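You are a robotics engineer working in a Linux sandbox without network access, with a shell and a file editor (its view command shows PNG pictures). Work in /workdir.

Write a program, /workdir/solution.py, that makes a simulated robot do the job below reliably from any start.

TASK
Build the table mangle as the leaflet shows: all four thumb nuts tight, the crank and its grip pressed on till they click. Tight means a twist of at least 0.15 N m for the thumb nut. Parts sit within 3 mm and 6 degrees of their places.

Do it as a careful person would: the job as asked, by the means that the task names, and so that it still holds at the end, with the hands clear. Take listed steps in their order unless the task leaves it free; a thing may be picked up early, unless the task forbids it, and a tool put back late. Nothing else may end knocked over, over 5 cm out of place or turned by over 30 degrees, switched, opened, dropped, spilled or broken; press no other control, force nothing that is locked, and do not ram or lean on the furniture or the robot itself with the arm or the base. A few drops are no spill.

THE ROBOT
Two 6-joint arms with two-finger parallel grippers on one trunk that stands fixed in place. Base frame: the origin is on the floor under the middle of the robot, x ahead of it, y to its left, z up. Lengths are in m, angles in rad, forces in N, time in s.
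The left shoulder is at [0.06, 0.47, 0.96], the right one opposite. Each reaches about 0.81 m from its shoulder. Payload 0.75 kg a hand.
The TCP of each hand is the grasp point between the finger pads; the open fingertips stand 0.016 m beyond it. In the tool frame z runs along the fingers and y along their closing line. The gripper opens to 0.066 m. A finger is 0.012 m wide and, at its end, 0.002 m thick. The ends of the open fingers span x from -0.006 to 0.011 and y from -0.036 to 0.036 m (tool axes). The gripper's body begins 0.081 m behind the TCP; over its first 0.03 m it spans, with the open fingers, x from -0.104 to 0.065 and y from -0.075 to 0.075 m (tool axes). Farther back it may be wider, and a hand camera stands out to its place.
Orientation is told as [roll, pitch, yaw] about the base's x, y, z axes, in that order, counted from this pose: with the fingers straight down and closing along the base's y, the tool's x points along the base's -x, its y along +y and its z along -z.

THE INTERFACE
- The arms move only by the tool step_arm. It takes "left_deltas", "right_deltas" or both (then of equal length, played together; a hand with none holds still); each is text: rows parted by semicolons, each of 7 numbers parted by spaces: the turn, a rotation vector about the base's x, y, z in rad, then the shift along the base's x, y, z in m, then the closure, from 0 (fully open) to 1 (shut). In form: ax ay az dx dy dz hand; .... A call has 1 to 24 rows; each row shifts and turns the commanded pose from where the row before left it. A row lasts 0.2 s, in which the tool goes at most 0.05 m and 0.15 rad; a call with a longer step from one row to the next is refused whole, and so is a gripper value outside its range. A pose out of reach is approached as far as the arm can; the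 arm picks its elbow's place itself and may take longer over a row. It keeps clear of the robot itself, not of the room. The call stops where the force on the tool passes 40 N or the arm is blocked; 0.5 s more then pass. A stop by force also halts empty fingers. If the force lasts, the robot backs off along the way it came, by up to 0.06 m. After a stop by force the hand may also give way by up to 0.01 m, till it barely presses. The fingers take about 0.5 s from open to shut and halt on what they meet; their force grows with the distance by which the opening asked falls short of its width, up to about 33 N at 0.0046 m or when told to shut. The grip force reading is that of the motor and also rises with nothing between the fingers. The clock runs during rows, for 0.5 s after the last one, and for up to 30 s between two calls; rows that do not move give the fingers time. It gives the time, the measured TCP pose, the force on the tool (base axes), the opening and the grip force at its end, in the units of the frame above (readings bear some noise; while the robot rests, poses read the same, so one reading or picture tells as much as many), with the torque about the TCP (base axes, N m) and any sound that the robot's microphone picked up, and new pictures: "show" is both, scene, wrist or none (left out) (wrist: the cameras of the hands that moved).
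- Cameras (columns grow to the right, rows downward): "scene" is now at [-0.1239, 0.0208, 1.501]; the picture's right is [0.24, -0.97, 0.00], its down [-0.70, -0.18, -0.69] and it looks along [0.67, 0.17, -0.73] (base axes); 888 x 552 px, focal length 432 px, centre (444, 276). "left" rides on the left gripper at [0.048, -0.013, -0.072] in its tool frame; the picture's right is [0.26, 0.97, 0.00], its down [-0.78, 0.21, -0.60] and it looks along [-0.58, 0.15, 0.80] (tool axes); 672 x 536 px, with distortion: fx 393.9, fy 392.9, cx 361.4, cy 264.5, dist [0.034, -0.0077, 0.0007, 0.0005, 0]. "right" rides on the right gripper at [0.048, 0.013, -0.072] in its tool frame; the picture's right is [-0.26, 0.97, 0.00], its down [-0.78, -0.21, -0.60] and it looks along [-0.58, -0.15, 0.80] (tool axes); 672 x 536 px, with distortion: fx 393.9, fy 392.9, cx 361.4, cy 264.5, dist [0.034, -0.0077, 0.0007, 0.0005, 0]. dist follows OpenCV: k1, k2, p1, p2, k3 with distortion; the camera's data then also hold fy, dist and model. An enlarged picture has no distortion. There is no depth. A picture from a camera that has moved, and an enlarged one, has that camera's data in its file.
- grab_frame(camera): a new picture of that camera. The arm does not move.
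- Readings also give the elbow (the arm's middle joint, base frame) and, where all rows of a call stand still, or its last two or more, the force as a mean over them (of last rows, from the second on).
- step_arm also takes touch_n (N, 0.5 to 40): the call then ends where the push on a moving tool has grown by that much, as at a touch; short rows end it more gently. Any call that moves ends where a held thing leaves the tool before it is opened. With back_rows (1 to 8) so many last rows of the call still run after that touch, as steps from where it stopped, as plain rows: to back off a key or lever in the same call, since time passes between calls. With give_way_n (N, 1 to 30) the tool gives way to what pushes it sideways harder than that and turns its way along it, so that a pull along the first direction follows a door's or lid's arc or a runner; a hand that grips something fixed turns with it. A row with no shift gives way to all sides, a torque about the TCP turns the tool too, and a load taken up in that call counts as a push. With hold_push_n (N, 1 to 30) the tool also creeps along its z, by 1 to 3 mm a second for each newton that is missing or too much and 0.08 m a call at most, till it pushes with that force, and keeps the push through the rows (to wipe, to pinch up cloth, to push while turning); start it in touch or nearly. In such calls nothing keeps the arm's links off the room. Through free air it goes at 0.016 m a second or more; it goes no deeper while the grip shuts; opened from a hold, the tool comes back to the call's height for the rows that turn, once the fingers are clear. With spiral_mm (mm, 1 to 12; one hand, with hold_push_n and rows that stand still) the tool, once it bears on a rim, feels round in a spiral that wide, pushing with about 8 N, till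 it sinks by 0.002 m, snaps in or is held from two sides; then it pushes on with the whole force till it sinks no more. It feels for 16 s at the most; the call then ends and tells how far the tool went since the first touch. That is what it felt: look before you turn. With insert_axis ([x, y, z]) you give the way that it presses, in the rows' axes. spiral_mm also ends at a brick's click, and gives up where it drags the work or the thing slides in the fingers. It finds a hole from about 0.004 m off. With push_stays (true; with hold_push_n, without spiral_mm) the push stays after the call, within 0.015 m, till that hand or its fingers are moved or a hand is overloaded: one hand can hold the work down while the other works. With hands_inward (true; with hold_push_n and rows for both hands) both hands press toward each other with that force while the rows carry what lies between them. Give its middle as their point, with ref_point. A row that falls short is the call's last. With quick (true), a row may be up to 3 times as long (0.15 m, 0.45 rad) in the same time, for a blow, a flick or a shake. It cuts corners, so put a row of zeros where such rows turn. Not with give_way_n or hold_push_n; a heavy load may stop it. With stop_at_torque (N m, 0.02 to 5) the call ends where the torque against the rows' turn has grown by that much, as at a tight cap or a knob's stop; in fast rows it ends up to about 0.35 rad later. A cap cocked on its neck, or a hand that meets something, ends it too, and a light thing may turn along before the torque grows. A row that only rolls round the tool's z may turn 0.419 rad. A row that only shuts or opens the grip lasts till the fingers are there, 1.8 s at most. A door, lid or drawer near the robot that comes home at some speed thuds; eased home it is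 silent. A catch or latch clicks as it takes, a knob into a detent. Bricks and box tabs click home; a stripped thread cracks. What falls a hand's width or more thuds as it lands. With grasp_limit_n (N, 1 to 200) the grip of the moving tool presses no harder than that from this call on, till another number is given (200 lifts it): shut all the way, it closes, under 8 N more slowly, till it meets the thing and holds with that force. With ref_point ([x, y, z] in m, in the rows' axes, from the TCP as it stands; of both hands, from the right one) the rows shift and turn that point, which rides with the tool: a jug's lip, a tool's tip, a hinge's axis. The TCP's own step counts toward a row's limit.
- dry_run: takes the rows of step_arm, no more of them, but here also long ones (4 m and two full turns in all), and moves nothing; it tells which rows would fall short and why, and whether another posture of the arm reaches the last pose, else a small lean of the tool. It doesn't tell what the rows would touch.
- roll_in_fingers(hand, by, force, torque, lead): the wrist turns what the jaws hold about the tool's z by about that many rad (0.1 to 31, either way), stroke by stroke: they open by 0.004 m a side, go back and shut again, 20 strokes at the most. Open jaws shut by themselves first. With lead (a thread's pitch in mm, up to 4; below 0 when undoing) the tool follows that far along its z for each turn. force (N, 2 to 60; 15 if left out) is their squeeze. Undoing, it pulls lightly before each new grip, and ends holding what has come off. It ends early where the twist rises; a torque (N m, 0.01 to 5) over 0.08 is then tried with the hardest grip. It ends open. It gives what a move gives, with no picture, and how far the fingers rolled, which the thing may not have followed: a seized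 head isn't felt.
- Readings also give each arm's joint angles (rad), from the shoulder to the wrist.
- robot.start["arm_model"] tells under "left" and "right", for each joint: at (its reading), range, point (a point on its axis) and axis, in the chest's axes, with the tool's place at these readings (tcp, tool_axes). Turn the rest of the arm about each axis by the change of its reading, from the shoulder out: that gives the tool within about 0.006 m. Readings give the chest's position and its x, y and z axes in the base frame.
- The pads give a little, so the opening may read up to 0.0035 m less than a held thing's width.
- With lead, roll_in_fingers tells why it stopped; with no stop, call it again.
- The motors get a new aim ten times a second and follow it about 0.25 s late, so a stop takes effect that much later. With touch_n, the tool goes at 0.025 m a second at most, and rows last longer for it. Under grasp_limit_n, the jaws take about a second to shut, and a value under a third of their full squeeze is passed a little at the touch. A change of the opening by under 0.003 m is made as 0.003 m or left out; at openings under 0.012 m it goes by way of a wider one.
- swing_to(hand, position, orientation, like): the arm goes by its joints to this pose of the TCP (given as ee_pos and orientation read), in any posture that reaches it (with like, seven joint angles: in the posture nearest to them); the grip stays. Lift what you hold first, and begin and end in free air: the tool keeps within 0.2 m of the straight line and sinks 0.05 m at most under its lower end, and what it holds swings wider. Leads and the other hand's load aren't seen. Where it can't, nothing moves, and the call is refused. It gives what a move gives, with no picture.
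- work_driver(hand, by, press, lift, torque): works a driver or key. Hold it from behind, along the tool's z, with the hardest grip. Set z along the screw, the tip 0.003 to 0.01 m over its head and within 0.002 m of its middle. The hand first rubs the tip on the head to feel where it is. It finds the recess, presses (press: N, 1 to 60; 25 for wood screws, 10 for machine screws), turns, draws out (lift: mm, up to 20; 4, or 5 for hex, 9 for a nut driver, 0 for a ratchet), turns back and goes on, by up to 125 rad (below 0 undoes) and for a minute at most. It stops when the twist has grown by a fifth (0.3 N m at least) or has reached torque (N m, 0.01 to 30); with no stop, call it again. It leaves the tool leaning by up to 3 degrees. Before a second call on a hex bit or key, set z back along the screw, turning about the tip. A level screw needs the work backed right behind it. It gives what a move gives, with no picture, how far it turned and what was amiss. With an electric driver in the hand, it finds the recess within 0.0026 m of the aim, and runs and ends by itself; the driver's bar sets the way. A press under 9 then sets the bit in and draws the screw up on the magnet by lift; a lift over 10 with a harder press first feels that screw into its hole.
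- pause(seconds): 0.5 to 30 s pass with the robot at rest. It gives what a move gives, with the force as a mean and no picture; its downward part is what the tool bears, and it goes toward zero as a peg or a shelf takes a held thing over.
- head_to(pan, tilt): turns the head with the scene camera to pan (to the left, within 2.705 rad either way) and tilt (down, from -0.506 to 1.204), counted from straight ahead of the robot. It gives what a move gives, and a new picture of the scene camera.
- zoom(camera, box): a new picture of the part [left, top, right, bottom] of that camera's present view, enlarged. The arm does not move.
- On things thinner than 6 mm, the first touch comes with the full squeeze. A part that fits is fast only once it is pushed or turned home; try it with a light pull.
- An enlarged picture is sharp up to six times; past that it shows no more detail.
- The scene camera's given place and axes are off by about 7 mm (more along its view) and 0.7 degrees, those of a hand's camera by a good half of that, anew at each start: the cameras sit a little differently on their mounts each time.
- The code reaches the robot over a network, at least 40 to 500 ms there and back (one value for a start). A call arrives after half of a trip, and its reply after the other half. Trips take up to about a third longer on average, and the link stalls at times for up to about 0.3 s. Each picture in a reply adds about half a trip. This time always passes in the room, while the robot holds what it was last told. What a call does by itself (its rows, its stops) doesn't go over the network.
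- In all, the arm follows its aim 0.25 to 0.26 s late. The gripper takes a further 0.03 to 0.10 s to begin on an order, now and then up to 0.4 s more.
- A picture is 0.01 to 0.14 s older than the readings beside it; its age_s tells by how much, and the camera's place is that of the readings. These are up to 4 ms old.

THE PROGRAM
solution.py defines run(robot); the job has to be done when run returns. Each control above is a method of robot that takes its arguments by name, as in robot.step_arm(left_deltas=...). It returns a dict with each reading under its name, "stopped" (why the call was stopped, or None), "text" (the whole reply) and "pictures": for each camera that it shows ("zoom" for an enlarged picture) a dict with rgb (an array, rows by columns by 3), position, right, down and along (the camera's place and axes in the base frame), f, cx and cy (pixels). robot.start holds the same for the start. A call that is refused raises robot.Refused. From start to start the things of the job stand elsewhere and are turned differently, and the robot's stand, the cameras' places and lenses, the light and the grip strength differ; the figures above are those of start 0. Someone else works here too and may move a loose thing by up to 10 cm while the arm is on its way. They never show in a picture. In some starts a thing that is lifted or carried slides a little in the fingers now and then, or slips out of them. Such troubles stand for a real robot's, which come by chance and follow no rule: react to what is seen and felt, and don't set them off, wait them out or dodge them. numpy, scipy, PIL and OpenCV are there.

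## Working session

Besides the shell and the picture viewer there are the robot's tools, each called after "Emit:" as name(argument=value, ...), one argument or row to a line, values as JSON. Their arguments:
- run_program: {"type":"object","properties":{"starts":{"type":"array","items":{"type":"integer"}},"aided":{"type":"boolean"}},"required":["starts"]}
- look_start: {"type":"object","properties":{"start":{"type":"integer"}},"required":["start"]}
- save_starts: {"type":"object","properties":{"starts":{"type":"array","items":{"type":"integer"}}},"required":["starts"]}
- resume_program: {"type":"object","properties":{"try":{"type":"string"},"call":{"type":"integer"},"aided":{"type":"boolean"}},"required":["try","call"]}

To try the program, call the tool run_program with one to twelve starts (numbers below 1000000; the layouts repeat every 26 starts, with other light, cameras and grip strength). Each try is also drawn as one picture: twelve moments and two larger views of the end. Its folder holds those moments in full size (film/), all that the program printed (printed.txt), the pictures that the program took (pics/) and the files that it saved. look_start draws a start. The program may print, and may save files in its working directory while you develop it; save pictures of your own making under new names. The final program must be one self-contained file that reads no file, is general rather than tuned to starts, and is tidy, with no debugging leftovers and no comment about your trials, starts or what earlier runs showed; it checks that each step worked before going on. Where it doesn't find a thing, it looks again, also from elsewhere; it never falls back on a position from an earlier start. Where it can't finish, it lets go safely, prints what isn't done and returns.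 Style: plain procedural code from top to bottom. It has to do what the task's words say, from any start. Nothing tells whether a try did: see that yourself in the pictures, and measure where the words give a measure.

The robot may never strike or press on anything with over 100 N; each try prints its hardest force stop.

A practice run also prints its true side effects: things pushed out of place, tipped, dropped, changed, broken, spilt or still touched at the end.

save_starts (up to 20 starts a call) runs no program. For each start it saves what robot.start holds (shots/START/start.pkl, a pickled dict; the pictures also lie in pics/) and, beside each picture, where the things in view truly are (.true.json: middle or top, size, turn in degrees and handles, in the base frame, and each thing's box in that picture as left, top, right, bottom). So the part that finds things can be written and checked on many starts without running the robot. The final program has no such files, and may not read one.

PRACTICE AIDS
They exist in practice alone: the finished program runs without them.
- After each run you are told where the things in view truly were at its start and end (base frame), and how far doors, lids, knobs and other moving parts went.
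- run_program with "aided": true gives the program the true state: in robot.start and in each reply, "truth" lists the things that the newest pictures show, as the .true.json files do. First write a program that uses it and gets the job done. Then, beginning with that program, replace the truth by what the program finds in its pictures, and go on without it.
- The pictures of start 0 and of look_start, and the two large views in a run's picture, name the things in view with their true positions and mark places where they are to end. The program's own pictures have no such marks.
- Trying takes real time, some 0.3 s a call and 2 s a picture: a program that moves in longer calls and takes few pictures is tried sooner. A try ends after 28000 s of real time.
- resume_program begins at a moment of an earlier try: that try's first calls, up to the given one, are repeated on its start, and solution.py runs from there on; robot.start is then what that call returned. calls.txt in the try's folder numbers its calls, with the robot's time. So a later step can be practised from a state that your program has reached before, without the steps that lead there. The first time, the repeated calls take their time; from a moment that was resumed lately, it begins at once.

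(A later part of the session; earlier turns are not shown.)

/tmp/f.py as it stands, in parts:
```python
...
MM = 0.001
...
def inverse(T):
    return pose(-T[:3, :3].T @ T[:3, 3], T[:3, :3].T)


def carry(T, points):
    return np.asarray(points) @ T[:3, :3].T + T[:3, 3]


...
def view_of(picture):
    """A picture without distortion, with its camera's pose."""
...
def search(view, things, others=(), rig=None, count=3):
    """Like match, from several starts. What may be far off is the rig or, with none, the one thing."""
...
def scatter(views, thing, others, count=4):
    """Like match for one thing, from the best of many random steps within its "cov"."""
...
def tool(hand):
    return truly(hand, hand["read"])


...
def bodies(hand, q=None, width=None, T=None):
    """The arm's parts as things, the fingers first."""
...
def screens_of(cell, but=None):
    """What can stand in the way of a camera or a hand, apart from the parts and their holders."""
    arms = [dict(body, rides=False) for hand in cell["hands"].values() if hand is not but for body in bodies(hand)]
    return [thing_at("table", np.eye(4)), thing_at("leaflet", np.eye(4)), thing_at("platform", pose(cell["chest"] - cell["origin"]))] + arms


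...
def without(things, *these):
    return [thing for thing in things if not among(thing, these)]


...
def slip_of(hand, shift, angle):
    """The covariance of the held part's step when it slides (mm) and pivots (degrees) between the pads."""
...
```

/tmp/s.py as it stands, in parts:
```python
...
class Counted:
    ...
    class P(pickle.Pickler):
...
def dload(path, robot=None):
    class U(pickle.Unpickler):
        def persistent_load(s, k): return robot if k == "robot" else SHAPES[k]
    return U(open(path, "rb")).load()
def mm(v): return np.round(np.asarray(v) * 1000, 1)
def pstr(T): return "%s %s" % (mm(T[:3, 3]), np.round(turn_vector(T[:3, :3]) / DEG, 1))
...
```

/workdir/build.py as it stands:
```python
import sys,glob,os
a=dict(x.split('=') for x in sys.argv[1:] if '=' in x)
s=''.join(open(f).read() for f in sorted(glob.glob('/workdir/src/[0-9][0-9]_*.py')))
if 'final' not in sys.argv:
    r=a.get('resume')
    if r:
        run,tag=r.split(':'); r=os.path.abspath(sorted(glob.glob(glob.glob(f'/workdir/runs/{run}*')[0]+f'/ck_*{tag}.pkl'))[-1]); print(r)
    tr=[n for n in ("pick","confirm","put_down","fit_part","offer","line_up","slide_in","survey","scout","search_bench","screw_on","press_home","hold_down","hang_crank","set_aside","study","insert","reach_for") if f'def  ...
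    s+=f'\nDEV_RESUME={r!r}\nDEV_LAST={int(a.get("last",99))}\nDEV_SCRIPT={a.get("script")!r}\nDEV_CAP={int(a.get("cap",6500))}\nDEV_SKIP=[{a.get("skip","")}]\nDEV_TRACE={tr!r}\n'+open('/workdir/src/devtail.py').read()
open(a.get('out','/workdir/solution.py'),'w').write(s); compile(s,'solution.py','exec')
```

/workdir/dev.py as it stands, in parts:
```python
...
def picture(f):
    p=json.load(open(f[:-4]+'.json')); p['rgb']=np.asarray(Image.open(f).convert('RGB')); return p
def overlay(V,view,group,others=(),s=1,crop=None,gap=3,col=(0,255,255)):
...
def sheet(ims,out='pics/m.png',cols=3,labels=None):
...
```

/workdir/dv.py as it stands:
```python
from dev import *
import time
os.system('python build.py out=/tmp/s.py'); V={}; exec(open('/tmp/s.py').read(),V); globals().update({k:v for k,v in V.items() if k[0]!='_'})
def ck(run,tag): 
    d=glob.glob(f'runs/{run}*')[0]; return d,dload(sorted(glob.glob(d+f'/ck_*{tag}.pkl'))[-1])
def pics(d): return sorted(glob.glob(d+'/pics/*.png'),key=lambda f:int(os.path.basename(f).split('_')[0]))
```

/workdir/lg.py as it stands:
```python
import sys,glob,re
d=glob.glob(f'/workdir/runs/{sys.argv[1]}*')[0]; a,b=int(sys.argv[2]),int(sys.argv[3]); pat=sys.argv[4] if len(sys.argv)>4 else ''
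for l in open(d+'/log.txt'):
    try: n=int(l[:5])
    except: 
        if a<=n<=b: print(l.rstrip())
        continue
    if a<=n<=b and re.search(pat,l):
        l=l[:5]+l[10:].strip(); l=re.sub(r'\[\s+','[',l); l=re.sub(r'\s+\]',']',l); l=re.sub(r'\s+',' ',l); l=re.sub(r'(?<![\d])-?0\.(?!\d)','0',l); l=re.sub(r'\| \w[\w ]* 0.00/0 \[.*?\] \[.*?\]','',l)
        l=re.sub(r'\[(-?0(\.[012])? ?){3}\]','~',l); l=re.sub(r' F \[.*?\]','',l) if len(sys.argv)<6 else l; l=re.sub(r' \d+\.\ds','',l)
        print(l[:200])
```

```bash
cd /workdir && python lg.py 030_start105 706 990 'STEP|plan|push|swing|stance|slide_to|rub|HANG|HOLD|= False|seated|TEXT' | cut -c1-170; echo; python lg.py 030_start152 691 990 'STEP|plan|push|swing|stance|slide_to|rub|HANG|HOLD|= False|seated|TEXT|found' | cut -c1-170
```

```text
 706 seated True [-0.2 0.5 159.9] [0 -0.3 -0.2] seat [-0.9 -0.2 159.2] [0 0 -0.4]
 706 === STEP 16 ('crank', 0) real 1293 cpu 105
 706 plan crank [-132.9 -281.8 10.7] [91.4 -45.7 98.3] right cost 8.4 n1 w22 z@pick [-2. 0 -10.] z@stop [9. 2. -5.] goal
 723 plan crank [-133.5 -284. 51.8] [89.9 -44.6 98.6] right cost 6.9 n1 w22 z@pick [-2. 0 -10.] z@stop [9. 2. -5.] goal
 743 slide_to 8.0 True [1.5 -10. 0.5]
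 747 slide_to 1.0 True [0.7 -2.4 0.3]
 748 push 4 [-12.4 -129.1 82.8] [-5. -15. -3.]
 749 push 8 [-13.2 -125.4 85.5] [-4. -16. -5.]
 750 push 12 [-13.4 -121.4 87.6] [-3. -23. -6.]
 757 swing -135.3 -> -159.3 0.28 hub [-1.3 -117.8 76.1] base [-0.3 -0.2 0] ~
 757 stance ('right', array([0, 9., -3.]), array([-1., 3., 9.]))
 777 push 6 [-2.5 -155.2 74.6] [8. 3. -6.]
 778 push 10 [-3.9 -152.6 75.9] [-6. -13. -1.]
 779 push 14 [-3.5 -152.1 76.8] [-3. -16. -4.]
 780 push 18 [-3.5 -151.5 77.9] [-4. -21. -4.]
 781 TEXT step_arm heard: snap
 781 push 22 [-3.3 -149.9 80.1] [-2. -23. -6.] snap
 787 swing -175.2 -> -175.1 0.31 hub [-1.1 -116.6 76.] base [-0.4 -0.2 0] ~
 787 swing -159.3 -> -175.1 0.31 hub [-1.1 -116.6 76.] base [-0.4 -0.2 0] ~
 787 seated True [-1.1 -116.6 76.] [-0.5 -175.1 -0.2] seat [-1.4 -117.2 75.9] ~
 787 === STEP 17 ('grip', 0) real 1506 cpu 125
 787 HANG_CRANK
 802 reach_for = False
 804 swing -175.1 -> 172.9 0.32 hub [-1.1 -117.3 76.1] base [-0.3 -0.1 0] ~
 832 swing -0.0 -> -23.7 0.42 hub [-1.2 -117.6 77.1] base [-0.3 0 0] ~
 856 swing -0.0 -> -0.5 0.45 hub [-1.3 -116.1 76.9] base [-0.3 0 0] ~
 856 plan grip [-77.9 -333.3 10.] [-0.3 -0.4 90.5] right cost 0.8 n1 w22 z@pick [-2. -3. -10.] z@stop [7. 2. -7.] goal
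 874 plan grip [-77. -331.8 55.6] [-1.1 -0.3 90.9] right cost 0.5 n1 w22 z@pick [-2. -3. -10.] z@stop [7. 2. -7.] goal
 896 rub [2.9 -21.9 -2.6]
 922 rub [3.1 -22.3 -2.6]
 926 slide_to 14.3 False [7.6 -23.1 -3.]
 926 slide_in = False
 931 swing 0.4 -> -6.0 0.34 hub [-0.8 -116.4 76.8] base ~ ~
 947 slide_to 14.3 True [2.4 -16.3 1.]
 951 slide_to 1.0 True [0 -0.9 0.6]
 952 push 4 [-6. -158. 37.3] [-4. -11. -2.]
 953 push 8 [-6.1 -157.1 37.7] [0 -8. -5.]
 954 push 12 [-6.3 -156.4 37.7] [-5. -20. -7.]
 961 stance ('right', array([-1., 8., -5.]), array([-2., -6., -8.]))
 981 push 6 [8.7 -190.8 32.1] [6. -2. -5.]
 982 push 10 [9.3 -189.9 33.3] [-2. -10. -4.]
 983 push 14 [10.4 -189.2 34.5] [2. -14. -5.]
 984 TEXT step_arm heard: snap
 984 push 18 [11.3 -187.7 36.5] [8. -15. -8.] snap
 988 swing -7.3 -> 2.9 0.34 hub [-0.7 -118.3 76.7] base [-0.3 0.3 0] ~
 988 seated True [4.7 -137.1 26.2] ~ seat [-3.3 -140.3 25.3] [-0.4 0 -0.1]
  File "solution.py", line 2573, in run
    if index + 1 == len(STEPS): print("AMISS", finish(cell))
                                               ~~~~~~^^^^^^
  File "solution.py", line 2428, in finish
    crank, parts = cell["mounted"]["crank", 0], [cell["mounted"][step[:2]] for step in STEPS[:-1]]
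                                                 ~~~~~~~~~~~~~~~^^^^^^^^^^
KeyError: ('thumb nut', (-1, 1))


 691 seated True [-1.5 0.4 159.3] [-0.1 -0.3 -0.1] seat [-0.7 0 159.2] ~
 691 === STEP 16 ('crank', 0) real 1282 cpu 112
 691 plan crank [35.5 -347.3 -0.1] [-69.4 69.5 -69.7] right cost 18.4 n2 w8 z@pick [0 9. -5.] z@stop [2. 5. -9.] [-133.8 -173.4 11.]
 703 plan crank [34.2 -342. 40.1] [-71.1 67.4 -64.1] right cost 15.1 n2 w8 z@pick [0 9. -5.] z@stop [1. 5. -8.] [-133.8 -173.4 11.]
 714 plan crank [-133.8 -173.5 11.] [-22.4 -83.5 -24.1] left cost 8.8 n1 w22 z@pick [5. -1. -9.] z@stop [9. 2. -5.] goal
 733 plan crank [-132.9 -174. 54.6] [-20.7 -84.7 -23.8] left cost 6.6 n1 w22 z@pick [5. 0 -9.] z@stop [8. 2. -5.] goal
 750 slide_to 8.0 True [0 -11.1 0.1]
 754 slide_to 1.0 True [0.2 -1.9 -0.1]
 755 push 4 [-11.3 -128.8 82.3] [-3. 0 -2.]
 756 push 8 [-10.9 -127.5 82.4] [0 -10. 0]
 757 push 12 [-10.3 -125.1 82.2] [7. -20. 0]
 764 swing -120.1 -> -14.1 0.46 hub [-1.1 -116.3 76.] base ~ ~
 764 stance ('left', array([7., 2., -6.]), array([-2., 10., 2.]))
 782 push 6 [-12.3 -148.1 85.7] [0 -4. 0]
 783 push 10 [-13.1 -147.5 84.5] [5. -16. -1.]
 784 push 14 [-15.4 -145.9 81.7] [-3. -10. 0]
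 785 TEXT step_arm heard: snap
 785 push 18 [-15.9 -144.6 81.5] [5. -24. 2.] snap
 789 swing -12.7 -> -62.1 0.35 hub [-1.2 -115.5 75.7] base ~ ~
 789 seated True [-1.2 -115.5 75.7] [0.1 -62.1 0] seat [-1.1 -115.3 75.8] ~
 789 === STEP 17 ('grip', 0) real 1529 cpu 139
 789 HANG_CRANK
 813 swing -31.1 -> -14.3 0.36 hub [-0.9 -116.2 76.] base ~ ~
 842 swing 0.0 -> -3.0 0.59 hub [-1. -116. 75.7] base ~ ~
 842 plan grip [-210.4 -381.8 11.4] [0 -0.1 162.2] left cost 7.6 n1 w22 z@pick [5. -2. -9.] z@stop [7. 0 -7.] goal
 848 confirm = False
 848 reach_for = False
 848 pick = False
 848 plan grip [-205.9 -383.7 9.9] [-37.4 3.2 158.2] right cost 9.7 n2 w22 z@pick [2. 1. -10.] z@stop [2. 3. -10.] [-185. -235. 11.]
 848 plan grip [-205.9 -383.7 9.9] [-37.4 3.2 158.2] right cost 9.7 n2 w22 z@pick [2. 1. -10.] z@stop [2. 3. -10.] [-185. -235. 11.]
 867 plan grip [-204.2 -380.7 54.] [-39.2 2.7 156.9] right cost 9.6 n2 w22 z@pick [3. 1. -10.] z@stop [2. 3. -9.] [-155. -215. 11.]
 876 plan grip [-154.8 -213.9 11.] [0 0 90.] left cost 3.5 n1 w22 z@pick [0 -3. -10.] z@stop [7. 0 -7.] goal
 899 plan grip [-156.3 -214.3 49.5] [0.6 -0.6 90.] left cost 3.4 n1 w22 z@pick [0 -2. -10.] z@stop [7. 0 -7.] goal
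 933 slide_to 14.3 True [1.4 -16.1 0.1]
 937 slide_to 1.0 True [1.3 0.6 -0.3]
 938 push 4 [-5. -158.9 34.1] [6. -10. -2.]
 939 push 8 [-3.5 -155.9 33.8] [0 -7. 1.]
 940 push 12 [-3.7 -154.9 33.5] [0 -12. 3.]
 947 stance ('left', array([8., 1., -6.]), array([-1., 10., 1.]))
 964 push 6 [-7.7 -188.3 37.8] [3. -10. 0]
 965 push 10 [-7.9 -187.6 36.9] [-3. -7. 2.]
 966 TEXT step_arm heard: snap
 966 push 14 [-8.6 -186.1 35.] [3. -20. 2.] snap
 970 swing -2.6 -> 17.5 0.44 hub [-0.5 -113. 76.1] base [-0.3 -0.1 0] ~
 970 seated True [2.7 -138.2 25.4] [-0.3 0.1 0] seat [-16. -134.7 26.9] ~
  File "solution.py", line 2573, in run
    if index + 1 == len(STEPS): print("AMISS", finish(cell))
                                               ~~~~~~^^^^^^
  File "solution.py", line 2428, in finish
    crank, parts = cell["mounted"]["crank", 0], [cell["mounted"][step[:2]] for step in STEPS[:-1]]
                                                 ~~~~~~~~~~~~~~~^^^^^^^^^^
KeyError: ('thumb nut', (-1, 1))
```

```bash
cd /workdir && cat ov.py && ls runs/030_start105/ov | tr '\n' ' ' | cut -c1500- ; S=.5 python ov.py 030_start105 756 757 786 787 803 804 831 832 855 856 987 988
```

```text
from dev import *
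d=glob.glob(f'runs/{sys.argv[1]}*')[0]; ims=[]; lab=[]; S=float(os.environ.get('S',1))
F=sorted(glob.glob(d+'/ov/*.jpg')); N=np.array([int(f[-8:-4]) for f in F])
for a in sys.argv[2:]:
    k=np.abs(N-int(a)).argmin(); im=Image.open(F[k]); im=im.point(lambda v:255*(v/255)**.8); ims.append(im.resize((int(im.width*S),int(im.height*S)),Image.LANCZOS)); lab.append(N[k])
sheet(ims,cols=min(len(ims),2 if S>.8 else 3 if S>.55 else 4),labels=lab)
jpg 0673.jpg 0677.jpg 0680.jpg 0683.jpg 0688.jpg 0692.jpg 0696.jpg 0702.jpg 0709.jpg 0712.jpg 0716.jpg 0723.jpg 0727.jpg 0730.jpg 0733.jpg 0739.jpg 0743.jpg 0747.jpg 0756.jpg 0757.jpg 0764.jpg 0767.jpg 0770.jpg 0773.jpg 0785.jpg 0786.jpg 0787.jpg 0792.jpg 0796.jpg 0800.jpg 0803.jpg 0804.jpg 0808.jpg 0812.jpg 0815.jpg 0818.jpg 0831.jpg 0832.jpg 0836.jpg 0840.jpg 0843.jpg 0855.jpg 0856.jpg 0859.jpg 0862.jpg 0867.jpg 0874.jpg 0878.jpg 0881.jpg 0884.jpg 0891.jpg 0895.jpg 0900.jpg 0903.jpg 0910.jpg 0917.jpg 0921.jpg 0926.jpg 0929.jpg 0930.jpg 0931.jpg 0934.jpg 0937.jpg 0940.jpg 0943.jpg 0947.jpg 0951.jpg 0961.jpg 0967.jpg 0970.jpg 0973.jpg 0976.jpg 0987.jpg 0988.jpg 
```

View /workdir/pics/m.png

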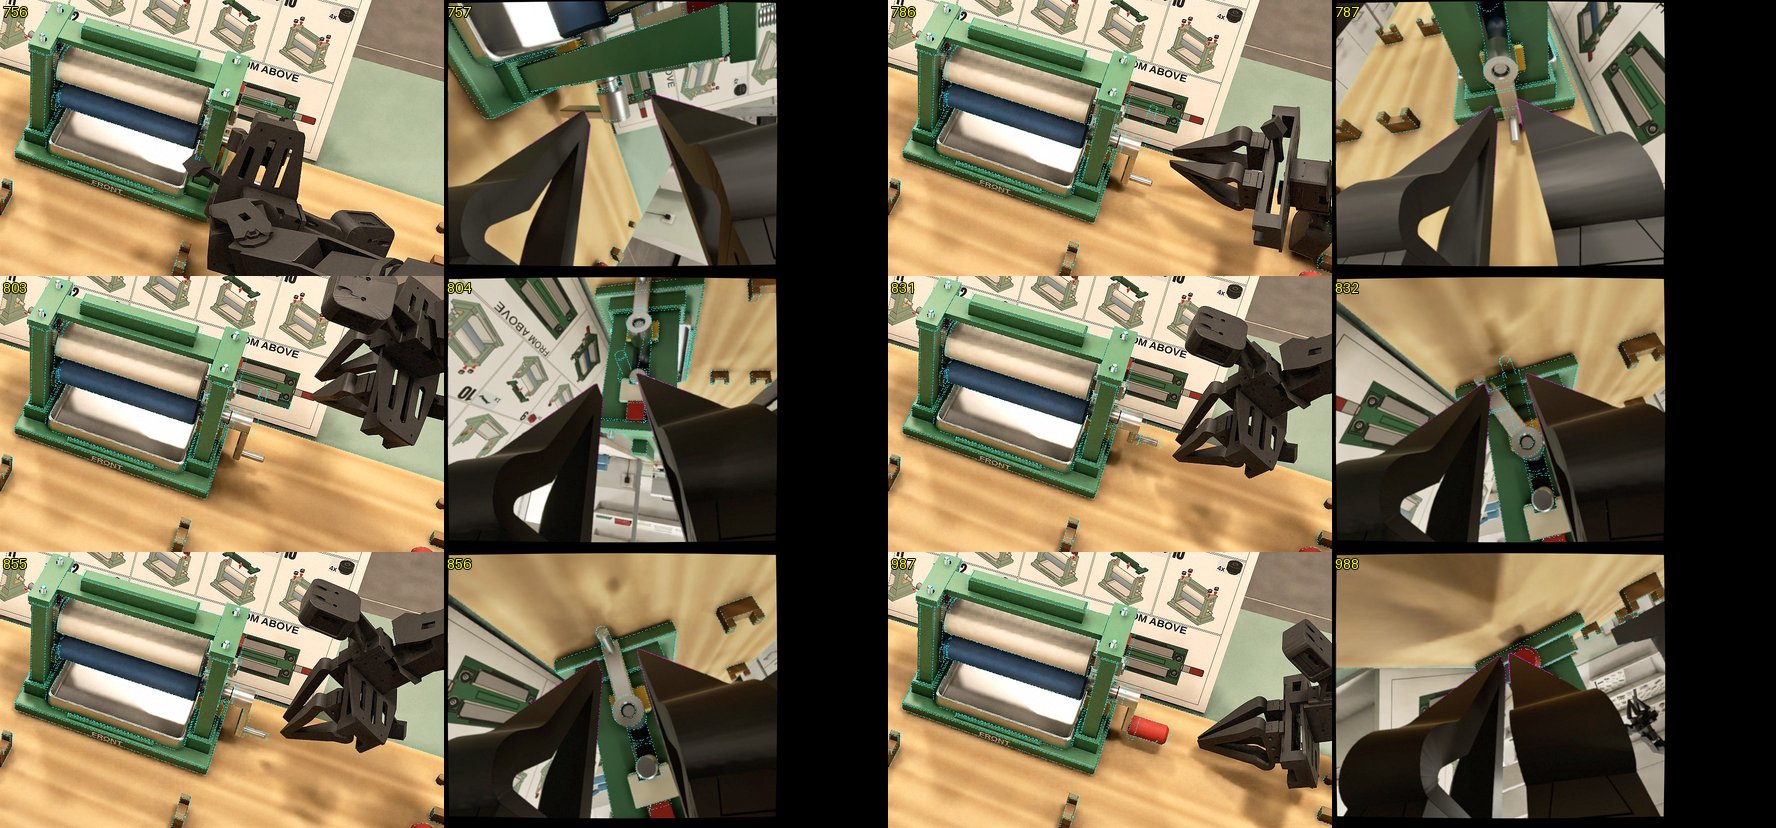

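```bash
cd /workdir && python lg.py 030_start105 874 951 | cut -c1-190 | grep -v "LINE_UP\|line_up"; S=.62 python ov.py 030_start105 878 884 891 895 931 943
```

```text
 874 look r [0.8 -0.3 0.8] ~ | held 0.37/124 [-0.6 0.7 1.1] [-0.9 0 -0.5]
 874 pick = True
 874 plan grip [-77. -331.8 55.6] [-1.1 -0.3 90.9] right cost 0.5 n1 w22 z@pick [-2. -3. -10.] z@stop [7. 2. -7.] goal
 874 FIT_PART
 874 INSERT
 876 move r 28 by [42.6 117. -34.4] miss [-1.7 -3.1 -3.8]
 878 look r [3.5 2. 4.1] [-0.3 -1.1 -0.4] | held 0.41/124 ~ ~ | crank 0.60/151 [-0.2 2.4 0.2] [-0.1 0.4 0.1]
 878 OFFER
 879 move r 3 by [-0.9 16.3 1.5] miss [0.6 1.4 2.7]
 881 look r [0.5 0.7 -0.3] ~ | held 0.61/140 [0.3 -0.9 -0.8] ~ | crank 0.60/152 ~ ~
 882 move r 2 by [-1.2 7.4 -3.3] miss [-0.6 -0.9 -1.9]
 884 look r [-0.3 0.3 0.3] ~ | held 0.61/129 ~ ~ | crank 0.63/140 ~ ~
 889 settle [1. 0.2 1.6 0 0 0] -> 0.5 in 5
 891 look r [0.2 0.3 0] ~ | held 0.58/128 ~ ~ | crank 0.64/139 ~ ~
 891 offer = True
 891 SLIDE_IN
 892 move r 6 by [0 13.8 -0.3] miss [4.3 -5.7 -0.1] C
 895 look r [0.9 -0.5 -0.5] ~ | held 0.61/128 ~ ~ | crank 0.25/127 ~ ~
 896 move r 21 by [-5.3 2.1 1.2] miss [2.8 -2.4 -2.5] C
 896 rub [2.9 -21.9 -2.6]
 897 move r 4 by [-2.7 8.5 2.5] miss [5. -7.8 -2.6] C
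 900 look r [-0.3 -0.4 0.4] ~ | held 0.60/128 ~ ~ | crank 0.25/135 ~ ~
 901 move r 2 by [0 -3. 0] miss [-0.5 0.3 -1.] C
 903 look r ~ ~ | held 0.61/128 ~ ~ | crank 0.31/139 ~ ~
 908 settle [-4.1 0.1 4.1 0.1 -0.5 0.9] -> 0.8 in 5
 910 look r [0.1 0 0.5] ~ | held 0.60/128 ~ ~ | crank 0.27/125 ~ ~
 915 settle [0.2 0 -0.5 0.5 -0.3 0.3] -> 1.0 in 5
 917 look r ~ ~ | held 0.60/129 ~ ~ | crank 0.29/131 ~ ~
 918 move r 5 by [-0.6 12.3 -1.] miss [5.1 -8.8 -0.3] C
 921 look r [-0.4 -0.1 0] ~ | held 0.63/129 ~ ~ | crank 0.27/133 ~ ~
 922 move r 21 by [-4.9 1.9 0.8] miss [3.3 -2.2 -2.] C
 922 rub [3.1 -22.3 -2.6]
 923 move r 5 by [-3.3 10.7 2.] miss [7.4 -10. -2.5] C
 926 look r [-0.3 -0.7 0.2] ~ | held 0.60/124 ~ ~ | crank 0.26/141 ~ ~
 926 slide_to 14.3 False [7.6 -23.1 -3.]
 926 slide_in = False
 927 move r 3 by [0.1 -13.2 0.1] miss [0.2 0 -3.6]
 929 look r [-0.1 -0.5 0.3] ~ | held 0.62/138 ~ ~ | crank 0.27/169 ~ ~
 931 look r ~ ~ | held 0.61/138 ~ ~
 931 swing 0.4 -> -6.0 0.34 hub [-0.8 -116.4 76.8] base ~ ~
 931 OFFER
 932 move r 2 by [-1.5 -2.5 6.1] miss [1.2 1.5 4.4]
 934 look r [1.1 0.6 0.6] ~ | held 0.63/137 ~ ~ | crank 0.50/150 ~ [0.1 -1.1 -0.2]
 935 settle [-1.6 -0.6 -5. -0.2 0.1 -0.2] -> 1.8 in 1
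 937 look r ~ ~ | held 0.60/139 ~ ~ | crank 0.45/174 ~ ~
 938 move r 3 by [0.2 12.4 1.] miss [-2.3 0 -2.2]
 940 look r ~ ~ | held 0.61/139 ~ ~ | crank 0.42/148 ~ ~
 941 settle [2.5 0 2.3 0.1 -0.2 0] -> 0.4 in 1
 943 look r [0.1 0.1 0.3] ~ | held 0.63/139 ~ ~ | crank 0.46/149 ~ ~
 943 offer = True
 943 SLIDE_IN
 944 move r 6 by [0 13.5 -0.3] miss [3.9 -2.5 2.2] C
 947 look r [0 -0.2 -0.3] ~ | held 0.61/139 ~ ~ | crank 0.49/116 ~ ~
 947 slide_to 14.3 True [2.4 -16.3 1.]
 948 move r 7 by [-2.5 15.3 -1.3] miss [0.9 0.5 1.3] C
 951 look r ~ ~ | held 0.61/139 ~ ~ | crank 0.33/87 ~ ~
 951 slide_to 1.0 True [0 -0.9 0.6]
```

View /workdir/pics/m.png

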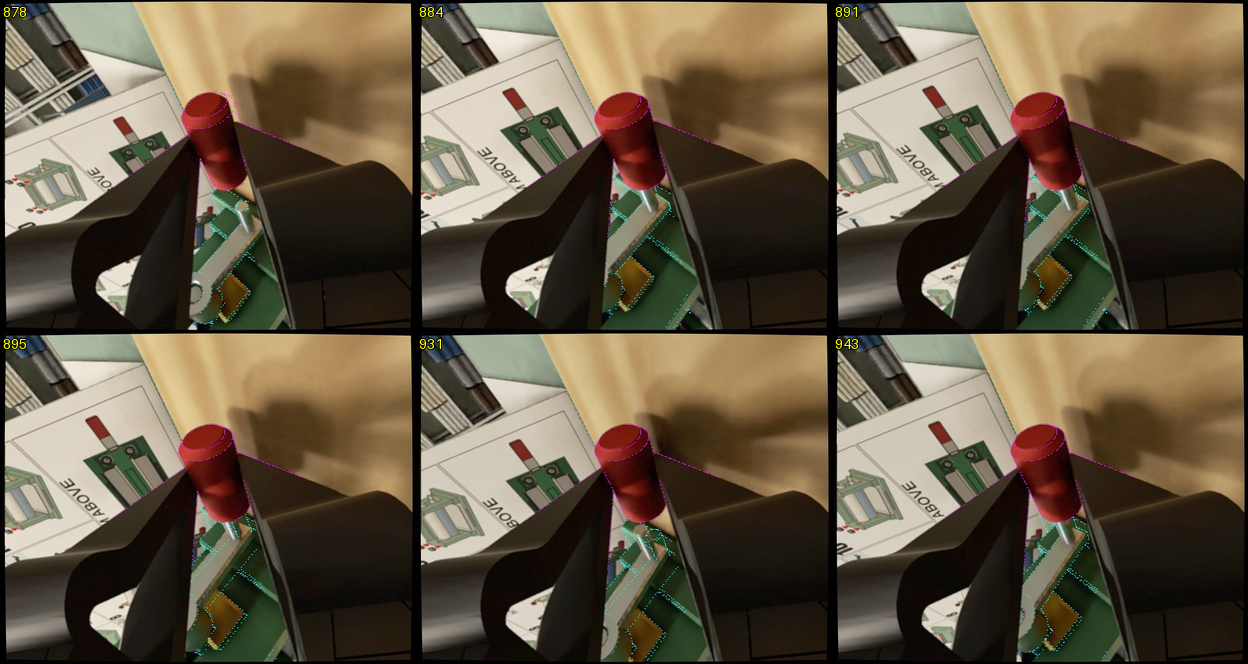

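```bash
cd /workdir && python lg.py 030_start130 24 200 'STEP|plan|STOP|[A-Z]{4}|= False|seated|inspect|TEXT' | grep -v "LINE_UP\|CONFIRM\|REACH_FOR" | cut -c1-200; python lg.py 030_start130 636 800 | grep -v "LINE_UP\|line_up" | cut -c1-200
```

```text
 24 === STEP 0 ('drip pan', 0) real 96 cpu 25
 24 plan drip pan [9.7 -224.6 -0.2] [0.3 0.3 -0.7] right cost 7.6 n2 w1 z@pick [0 8. -6.] z@stop [0 8. -6.] [-156.2 -25. 44.]
 24 PICK
 49 plan drip pan [7.1 -226.4 33.1] [-0.7 2.2 -0.2] right cost 7.0 n2 w1 z@pick [0 8. -6.] z@stop [0 8. -6.] [-156.2 -25. 44.]
 49 PUT_DOWN
 62 plan drip pan [-156.5 -23.1 44.] ~ left cost 0.4 n1 w1 z@pick [0 -3. -9.] z@stop [0 -3. -9.] goal
 62 PICK
 101 STOPPED step_arm stopped in row 1 (left hand): the force on the tool passed its limit at 46 N (the readings are from after the stop); the commanded pose is now the measured one
 104 plan drip pan [-152.1 -26.3 102.6] [1.4 -1. -1.9] left cost 0.3 n1 w1 z@pick [0 -3. -9.] z@stop [0 -4. -9.] goal
 104 FIT_PART
 104 INSERT
 107 OFFER
 132 SLIDE_IN
 196 inspect drip pan 0.56 ~ at [-0.3 0.1 25.7]
 196 seated True [-0.3 0 15.9] ~ seat [-0.1 -0.5 16.2] ~
 196 === STEP 1 ('frame', -1) real 346 cpu 38
 196 plan frame [5.1 255.1 0.1] ~ left cost 3.4 n1 w16 z@pick [9. 0 -5.] z@stop [9. 0 -5.] goal
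 196 plan frame [5.1 330.2 0] ~ left cost 3.9 n1 w16 z@pick [6. 0 -8.] z@stop [6. 0 -8.] goal
 196 PICK
 636 look l [0.6 0.3 0.9] ~ | upper bea 0.80/93 [0.3 -0.3 1.1] [0.1 0.4 0.2]
 636 seated True [0.7 95.1 118.4] [0 0.3 0.2] seat [0.5 95.2 117.4] ~
 636 fit_part = True
 636 === STEP 9 ('buffer', -1) real 1064 cpu 91
 636 plan buffer [-75.1 -222.1 0.1] [0.1 0.1 -106.6] right cost 9.6 n2 w28 z@pick [1. 3. -9.] z@stop [3. 0 -9.] [-205. -195. 0]
 636 plan buffer [-135.1 -196.9 0.3] [-0.1 -0.1 -41.7] left cost 5.1 n1 w28 z@pick [6. -5. -6.] z@stop [8. 0 -6.] goal
 636 PICK
 636 REACH_FOR
 637 fingers 66.0 -> 65.9 0.0
 639 move l 35 by [-131.3 -269.3 -141.3] miss [0 -0.3 -2.8]
 639 CONFIRM
 640 look l [-11.8 -7.2 -1.] [-0.4 0.4 -1.] | buffer 0.79/110 ~ [0 -0.1 0.3]
 640 find missing ['buffer']
 640 confirm = False
 640 reach_for = False
 640 pick = False
 640 plan buffer [-75.1 -222. 0.1] [0.2 0.1 -106.7] right cost 10.4 n2 w28 z@pick [1. 3. -9.] z@stop [3. 0 -9.] [-165. -155. 0]
 640 PICK
 640 REACH_FOR
 643 move l 59 by [-256.1 691.7 271.4] miss [0.5 -0.4 2.5]
 644 fingers 66.0 -> 65.9 0.1
 646 move r 24 by [225.5 418.2 -251.9] miss [0.8 0.4 -3.3]
 646 CONFIRM
 647 look r [-0.6 -0.1 -1.4] [0 0.4 -0.3] | buffer 0.83/101 [0.2 0.3 0.1] ~
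 647 confirm = True
 648 fingers 41.8 -> 41.7 0.0
 649 move r 4 by [4.1 10.4 -20.2] miss [-2.4 -0.6 -0.3]
 650 look r [0.5 0.1 0.3] ~ | buffer 0.82/122 ~ ~
 652 settle [1.7 0.4 0.2 -0.1 0.1 -0.1] -> 0.5 in 2
 653 move r 3 by [1.4 5.4 -15.6] miss [0.1 -0.4 2.6]
 654 look r ~ ~ | buffer 0.80/136 ~ ~
 655 settle [-0.1 0.2 -2.5 -0.1 0 -0.1] -> 0.5 in 1
 655 reach_for = True
 656 fingers 0.0 -> 25.7 32.3
 657 move r 8 by [0 0 45.] miss [-0.5 -0.1 -1.6]
 658 look r ~ ~ | held 0.69/105 ~ [-0.1 0.6 0]
 658 pick = True
 658 plan buffer [-76. -222.6 43.8] [-1.3 -0.6 -106.3] right cost 9.6 n2 w28 z@pick [1. 3. -9.] z@stop [4. 0 -9.] [-165. -155. 0]
 658 PUT_DOWN
 659 move r 13 by [-91.3 69.9 1.1] miss [-1.4 -0.5 -2.5]
 660 look r [-1.3 -2. -2.3] [-0.5 0.2 -0.4] | held 0.71/106 ~ [-0.1 -0.9 0]
 661 move r 5 by [2.9 2.5 -32.4] miss [0.4 2.6 3.9]
 662 look r [-0.4 -0.4 0.3] ~ | held 0.73/105 ~ ~
 665 settle [-0.2 -2.5 -2.2 -0.4 0.2 -0.2] -> 0.9 in 3
 666 move r 3 by [0 -0.3 -8.6] miss [0.4 -0.5 2.9] C
 668 fingers 41.8 -> 41.7 0.1
 669 move r 3 by [-4.1 0 11.3] miss [-0.5 -0.6 -2.9]
 670 move r 3 by [-11.2 0.1 31.] miss ~
 670 plan buffer [-164.3 -154.9 0] [0 0 180.] left cost 3.5 n1 w28 z@pick [8. 0 -6.] z@stop [8. 0 -6.] goal
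 670 PICK
 670 REACH_FOR
 672 move r 28 by [-127.3 -506.8 243.1] miss [-1.2 0.1 4.2]
 673 fingers 66.0 -> 65.9 0.0
 676 move l 51 by [220.7 -669.2 -268.1] miss [0.1 -2.2 -0.1]
 676 CONFIRM
 677 look l [-2.8 -7.3 3.7] [-0.8 0.1 -0.7] | buffer 0.86/95 [1.3 0.5 0.1] [0 -0.1 -0.4]
 677 confirm = True
 678 fingers 41.8 -> 42.1 0.1
 679 move l 6 by [25. 9. -22.5] miss [0.4 2.9 -1.6]
 680 look l [0 -1. 0.2] ~ | buffer 0.83/110 ~ ~
 682 settle [0.2 -2.3 0.9 0 -0.1 -0.1] -> 0.7 in 2
 683 move l 3 by [12.7 -0.2 -11.3] miss [-0.1 0.7 -0.4]
 684 look l [0 -0.3 -0.2] ~ | buffer 0.80/125 ~ [0.1 -0.3 0]
 685 settle [-0.3 -0.7 0.9 -0.1 0 0] -> 0.4 in 1
 685 reach_for = True
 686 fingers 0.0 -> 25.7 32.6
 687 move l 8 by [0 0 45.] miss [1.2 -1.1 -0.5]
 688 look l [-0.2 -0.3 1.] ~ | held 0.58/108 [0.3 0 -0.5] [-0.1 -1.1 -0.2]
 688 pick = True
 688 plan buffer [-162.6 -155.4 45.6] [-2.6 0.2 179.9] left cost 2.7 n1 w28 z@pick [8. 0 -6.] z@stop [8. 0 -7.] goal
 688 FIT_PART
 688 INSERT
 689 move l 14 by [163.3 60.7 138.6] miss [1.4 1.4 7.2]
 690 look l [2.7 1.4 4.] [0.3 -0.5 0.6] | held 0.68/60 [2.6 0.1 -4.3] [-0.1 6.3 0.7] | frame 0.52/174 ~ ~ | upper bea 0.36/6 ~ ~
 690 OFFER
 691 move l 5 by [-0.8 -5.2 -23.3] miss [0.8 0.1 -2.4]
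 692 look l [-0.4 -2.1 0.8] [0.3 0.1 0.1] | held 0.66/52 ~ ~ | frame 0.69/284 ~ ~ | upper bea 0.56/35 ~ ~
 693 move l 2 by [-0.3 1.7 -6.5] miss [-0.5 -1.1 -1.7]
 694 look l [0 -0.6 -0.3] ~ | held 0.60/51 ~ [0.2 -0.4 0.2] | frame 0.72/243 ~ ~ | upper bea 0.45/58 ~ ~
 698 settle [0.3 1.5 0.7 0 0.1 0.2] -> 0.4 in 4
 699 look l [0.1 0 0.3] ~ | held 0.61/50 ~ ~ | frame 0.72/242 ~ ~ | upper bea 0.56/54 ~ ~
 699 offer = True
 699 SLIDE_IN
 700 move l 4 by [-0.2 -0.1 -9.1] miss [1.5 0.1 7.8] C
 702 look l [-0.4 0.4 0.1] ~ | held 0.64/49 ~ ~ | frame 0.71/224 ~ ~ | upper bea 0.59/54 ~ ~
 703 move l 21 by [-1.4 -0.7 -2.5] miss [-0.5 1.2 2.6] C
 703 rub [-0.3 1.2 19.6]
 704 move l 4 by [0.5 -1.3 -8.7] miss [0.3 0.5 8.6] C
 706 look l [0 -1.2 0] [0.2 0.1 0.3] | held 0.61/49 ~ ~ | frame 0.74/229 [0.1 0.3 -0.1] ~ | upper bea 0.55/56 ~ ~
 707 move l 2 by [0 0 3.] miss [-0.5 2.5 -2.4] C
 708 look l [-0.2 0.3 0] ~ | held 0.65/49 ~ ~ | frame 0.73/205 ~ ~ | upper bea 0.72/64 ~ ~
 713 settle [0.2 -3.6 0.6 0.1 0.8 0.1] -> 1.2 in 5
 714 look l [0.1 0.1 0.4] ~ | held 0.67/50 ~ [0.1 -0.3 0.1] | frame 0.69/245 ~ ~ | upper bea 0.44/53 ~ ~
 719 settle [0.8 -0.1 -0.2 0.4 0.5 0.4] -> 1.3 in 5
 720 look l [0.2 0 0.3] ~ | held 0.65/49 ~ ~ | frame 0.70/250 ~ ~ | upper bea 0.45/54 ~ ~
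 722 settle [-0.7 1.2 -0.1 0.1 0.5 0.3] -> 0.5 in 2
 723 look l ~ ~ | held 0.61/50 ~ ~ | frame 0.72/250 ~ ~ | upper bea 0.46/55 ~ ~
 724 move l 5 by [0.1 -0.5 -11.8] miss [1.4 -1.3 9.8] C
 726 look l [-0.3 -0.2 -0.1] ~ | held 0.63/49 ~ ~ | frame 0.70/238 ~ ~ | upper bea 0.50/59 ~ ~
 727 move l 21 by [-0.9 0.9 -2.5] miss [-0.1 1.3 2.3] C
 727 rub [-0.1 0.9 19.3]
 728 move l 5 by [0 -1.3 -10.3] miss [0.7 -0.2 10.4] C
 730 look l [-0.1 -0.5 0.1] ~ | held 0.63/49 ~ ~ | frame 0.72/242 ~ ~ | upper bea 0.42/57 ~ ~
 730 slide_to 12.0 False [0.8 -0.1 19.5]
 730 slide_in = False
 731 move l 3 by [0 0 11.5] miss [-1.4 0.8 -2.8]
 732 look l [0.2 0.5 0.3] ~ | held 0.66/49 ~ ~ | frame 0.67/259 ~ ~ | upper bea 0.54/36 ~ ~
 732 OFFER
 734 look l [0.4 0.2 0.3] ~ | held 0.66/50 ~ ~ | frame 0.69/288 ~ ~ | upper bea 0.54/33 ~ ~
 735 move l 2 by [-0.6 -1.1 -7.5] miss [0 -2.4 -2.1]
 736 look l [-0.4 -0.3 -0.1] ~ | held 0.61/50 ~ [0.1 -0.3 -0.1] | frame 0.67/243 ~ ~ | upper bea 0.50/74 ~ ~
 741 settle [0.5 2.7 0.7 0 0.1 0] -> 2.0 in 5
 742 look l [0.4 0.3 0.2] ~ | held 0.61/49 ~ ~ | frame 0.69/257 ~ ~ | upper bea 0.46/56 ~ ~
 747 settle [-0.4 1.8 -0.3 0.2 0 0] -> 1.9 in 5
 748 look l ~ ~ | held 0.57/50 ~ [0 -0.3 0.1] | frame 0.71/250 ~ ~ | upper bea 0.51/62 ~ ~
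 753 settle [0.5 -1.5 0.7 -0.3 0.1 -0.2] -> 0.8 in 5
 754 look l ~ ~ | held 0.61/52 ~ ~ | frame 0.71/250 ~ ~ | upper bea 0.47/58 ~ ~
 754 offer = True
 754 SLIDE_IN
 755 move l 4 by [0.4 -0.3 -9.2] miss [-0.1 0.3 7.2] C
 757 look l ~ ~ | held 0.59/51 ~ ~ | frame 0.72/253 ~ ~ | upper bea 0.56/61 ~ ~
 758 move l 21 by [0.5 -0.9 -2.5] miss [-0.3 1.9 2.4] C
 758 rub [-0.5 1.6 19.4]
 759 move l 4 by [0.3 -1.9 -8.4] miss [-0.1 0 9.] C
 761 look l ~ ~ | held 0.59/53 ~ ~ | frame 0.71/252 ~ ~ | upper bea 0.46/59 ~ ~
 762 move l 2 by [0 0 3.] miss [0.4 1.7 -1.2] C
 763 look l [0 -0.2 -0.3] ~ | held 0.59/52 ~ ~ | frame 0.70/257 ~ ~ | upper bea 0.46/55 ~ ~
 768 settle [0.4 -2. 0.3 0.3 0 -0.1] -> 2.3 in 5
 769 look l [0.1 0.1 0.6] ~ | held 0.63/50 ~ [0 0.4 -0.1] | frame 0.68/296 ~ ~ | upper bea 0.54/36 ~ ~
 774 settle [-1.4 0.8 -1.7 0.5 0.2 0.2] -> 0.4 in 5
 775 look l ~ ~ | held 0.63/51 ~ ~ | frame 0.70/251 ~ ~ | upper bea 0.53/54 ~ ~
 776 move l 6 by [0.2 -0.4 -12.5] miss [1.3 -0.1 9.4] C
 778 look l [0.1 -0.4 0.6] ~ | held 0.57/52 ~ [0 -0.3 0.1] | frame 0.72/242 ~ ~ | upper bea 0.48/57 ~ ~
 779 move l 21 by [-1.8 0.1 -2.5] miss [1.3 1. 2.4] C
 779 rub [2.3 1. 20.]
 780 move l 5 by [-1.4 -1. -11.1] miss [1.2 -0.6 12.6] C
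 782 look l ~ ~ | held 0.60/52 ~ ~ | frame 0.70/252 ~ ~ | upper bea 0.51/55 ~ ~
 782 slide_to 12.0 False [2.5 -0.5 21.5]
 782 slide_in = False
 783 move l 2 by [0 0 9.5] miss [1.3 0 1.1]
 784 look l ~ ~ | held 0.68/56 ~ [-0.1 0.5 -0.2] | frame 0.68/302 ~ ~ | upper bea 0.48/24 ~ ~
 784 insert = False
 784 fit_part = False
 784 plan buffer [4.5 -95. 172.4] [-0.9 1.1 179.5] left cost 2.0 n1 w28 z@pick [8. 0 -6.] z@stop [8. 0 -6.] goal
 784 FIT_PART
 784 INSERT
 785 move l 2 by [-3.7 0.4 11.6] miss [0.3 1.1 3.1]
 786 look l [-0.4 0.4 0.7] ~ | held 0.68/56 ~ ~ | frame 0.67/220 ~ ~ | upper bea 0.52/7 ~ ~
 786 OFFER
 787 move l 3 by [0.3 -1.7 -16.6] miss [-0.7 -0.9 -5.]
 788 look l [0.8 -0.2 -0.1] ~ | held 0.67/48 ~ ~ | frame 0.68/271 ~ ~ | upper bea 0.51/49 ~ ~
 790 look l [-0.2 -0.5 -0.4] ~ | held 0.59/50 ~ ~ | frame 0.70/251 ~ ~ | upper bea 0.50/56 ~ ~
 792 settle [0.3 0.7 -0.1 0.2 0.2 0.1] -> 0.5 in 2
 793 look l [0.2 0.2 0.5] ~ | held 0.59/51 ~ ~ | frame 0.71/249 ~ ~ | upper bea 0.47/57 ~ ~
 793 offer = True
 793 SLIDE_IN
 794 move l 4 by [-0.2 0.2 -9.9] miss [0.6 -0.5 7.9] C
 796 look l [-0.4 -0.3 -0.2] ~ | held 0.60/52 ~ ~ | frame 0.72/244 ~ ~ | upper bea 0.50/60 ~ ~
 797 move l 21 by [-0.2 0.4 -2.5] miss [1.2 -0.5 2.4] C
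 797 rub [1.3 -0.5 19.5]
 798 move l 4 by [-1.2 0.4 -8.6] miss [1.2 -0.7 8.5] C
 800 look l ~ ~ | held 0.61/50 ~ ~ | frame 0.72/241 ~ ~ | upper bea 0.46/60 ~ ~
```

```bash
cd /workdir && S=.62 python ov.py 030_start130 640 688 690 699 702 730; python lg.py 030_start130 800 950 'STOP|plan|ASIDE|slide_to|= False' | cut -c1-220;  python lg.py 030_start130 84 104 '' F| cut -c1-200
```

```text
 815 slide_to 12.0 False [-0.7 -2.5 19.5]
 815 slide_in = False
 847 slide_to 12.0 False [0.7 -1.2 19.9]
 847 slide_in = False
 849 insert = False
 849 fit_part = False
 849 plan buffer [2.5 -95.1 171.3] [-0.4 -0.9 -179.8] left cost 2.1 n1 w28 z@pick [8. 0 -6.] z@stop [8. 0 -6.] goal
 897 slide_to 12.0 False [0.7 -1.7 19.6]
 897 slide_in = False
 944 STOPPED step_arm stopped in row 10 (left hand): the force on the tool passed its limit at 40 N (the readings are from after the stop); the commanded pose is now the measured one
 948 slide_to 12.0 False [-3.4 -0.9 37.3]
 948 slide_in = False
 950 insert = False
 950 fit_part = False
 950 SET_ASIDE
 950 plan buffer [-3.2 -98.5 177.1] [-1.5 3.7 179.8] None
 950 SET_ASIDE
 950 plan buffer [-3.2 -98.5 177.1] [-1.5 3.7 179.8] None
 950 SET_ASIDE
 950 plan buffer [-3.2 -98.5 177.1] [-1.5 3.7 179.8] None
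 86 settle [-2.1 0.1 -3. 0.2 0.2 -0.1] -> 3.1 in 5
 88 look l ~ ~ | drip pan 0.64/369 [-0.3 -0.2 0] ~
 93 settle [-1.6 0.4 -2.7 0.4 0.3 -0.1] -> 3.2 in 5
 95 look l [-0.2 0.3 -0.1] ~ | drip pan 0.61/371 [-0.4 0.2 0] ~
 100 settle [-1.3 0.6 -2.8 0.4 0 0] -> 3.2 in 5
 100 reach_for = True
 101 STOPPED step_arm stopped in row 1 (left hand): the force on the tool passed its limit at 46 N (the readings are from after the stop); the commanded pose is now the measured one
 101 fingers 0.0 -> 3.5 0.1
 102 move l 8 by [0 0 45.] miss [3.6 -1.8 8.4] F [-2.0, 0.5, -4.2]
 104 look l [0.3 -1.6 -1.1] [-0.2 -0.3 0.2] | held 0.55/254 [-2.2 1.2 -3.] [1.9 2. 1.3]
 104 pick = True
 104 plan drip pan [-152.1 -26.3 102.6] [1.4 -1. -1.9] left cost 0.3 n1 w1 z@pick [0 -3. -9.] z@stop [0 -4. -9.] goal
 104 FIT_PART
 104 INSERT
```

View /workdir/pics/m.png

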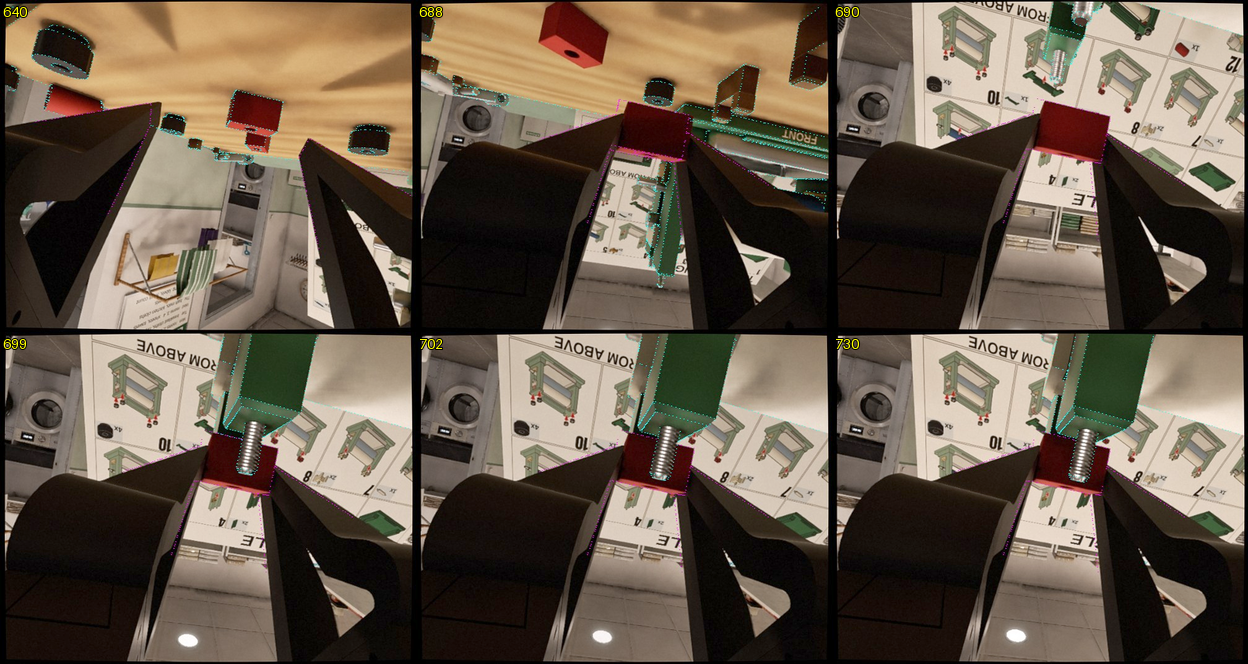

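```bash
cd /workdir && cat dev.py | head -60; ls runs/030_start130/pics | grep -v json | sed -n '195,202p'
```

```text
import json,glob,pickle,sys,os
import numpy as np
from PIL import Image,ImageDraw
np.set_printoptions(precision=2,suppress=True,linewidth=200)
def load(files):
    V={'PIXEL_ORIGIN':0.5}
    exec(compile(''.join(open('src/'+f).read() for f in files),'lib','exec'),V); return V
def picture(f):
    p=json.load(open(f[:-4]+'.json')); p['rgb']=np.asarray(Image.open(f).convert('RGB')); return p
def overlay(V,view,group,others=(),s=1,crop=None,gap=3,col=(0,255,255)):
    im=Image.fromarray(view['rgb']); 
    pts=V['visible_edges'](view,group,others,gap)[0]; uv=V['project'](view,pts)[0]
    if crop=='auto' and len(uv): crop=(*(uv.min(0)-20).astype(int),*(uv.max(0)+20).astype(int))
    if crop is not None and crop!='auto': im=im.crop(crop); uv=uv-crop[:2]
    if s>20: s=s/max(im.size)
    im=im.resize((int(im.width*s),int(im.height*s)),Image.BICUBIC); d=ImageDraw.Draw(im)
    for u,v in (uv+.5)*s-.5: d.rectangle((u,v,u+0.9,v+0.9),fill=col)
    return im
def sheet(ims,out='pics/m.png',cols=3,labels=None):
    w=max(i.width for i in ims); h=max(i.height for i in ims)
    W=Image.new('RGB',(cols*w,h*((len(ims)+cols-1)//cols)))
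    for k,i in enumerate(ims):
        i=i.copy()
        if labels: ImageDraw.Draw(i).text((3,3),str(labels[k]),fill=(255,255,0),font_size=14,stroke_width=1,stroke_fill=(0,0,0))
        W.paste(i,(k%cols*w,k//cols*h))
    W.save(out)
592_zoom.png
593_zoom.png
596_left.png
599_left.png
601_left.png
610_left.png
614_left.png
616_left.png
```

```bash
cd /workdir && cat > lk.py <<'EOF'
from dv import *
def getlook(run,call):
    """cell/hand/focus before the look that ended at this call, and its hand view"""
    d=glob.glob(f'runs/{run}*')[0]; L=sorted(glob.glob(d+'/lk/*.pkl')); N=np.array([int(f[-8:-4]) for f in L]); k=np.nonzero(N<=call)[0][-1]
    s=dload(L[k]); P={int(os.path.basename(f).split('_')[0]):f for f in pics(d)}; hand=s['hand']
    f=P[N[k]]; view=dict(view_of(picture(f)),pose=tool(hand)@hand['mount'],rides=True)
    z=P.get(N[k]+1); zv=None
    if z and 'zoom' in z: zv=view_of(picture(z)); zv['pose']=s['cell']['scene']['fix']@zv['told']
    return s['cell'],hand,s['focus'],view,zv
EOF
cat > w26.py <<'EOF'
from lk import *
ims=[];lab=[]
for call in (688,690,699,815,897,948):
    cell,hand,focus,view,_=getlook('030_start130',call); part=hand['held']
    screens = screens_of(cell, hand) + [dict(body, margin=0.6 * MM) for body in bodies(hand, T=tool(hand))[:2]]; others=screens+without(cell['things'],part)
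    a=search(view,[part],others); b=scatter([view],dict(part,cov=part['cov']+slip_of(hand,8,8)),others)
    for f in (a,b):
        T=inverse(tool(hand))@f['things'][0]['pose']; print(call,'%.2f/%d strain %.1f best %.2f'%(f['score'],f['counts'][0],f['strain'],part['best']),pstr(T),mm(carry(T,part['shape']['middle'])))
        v=dict(view,rgb=(255*(view['rgb']/255)**.6).astype(np.uint8)); ims.append(overlay(V,v,f['things'],others,s=2,crop=(290,130,480,290))); lab.append(call)
sheet(ims,cols=4,labels=lab)
EOF
python w26.py
```

```text
Traceback (most recent call last):
  File "/workdir/w26.py", line 4, in <module>
    cell,hand,focus,view,_=getlook('030_start130',call); part=hand['held']
                           ~~~~~~~^^^^^^^^^^^^^^^^^^^^^
  File "/workdir/lk.py", line 6, in getlook
    f=P[N[k]]; view=dict(view_of(picture(f)),pose=tool(hand)@hand['mount'],rides=True)
      ~^^^^^^
KeyError: np.int64(688)
```

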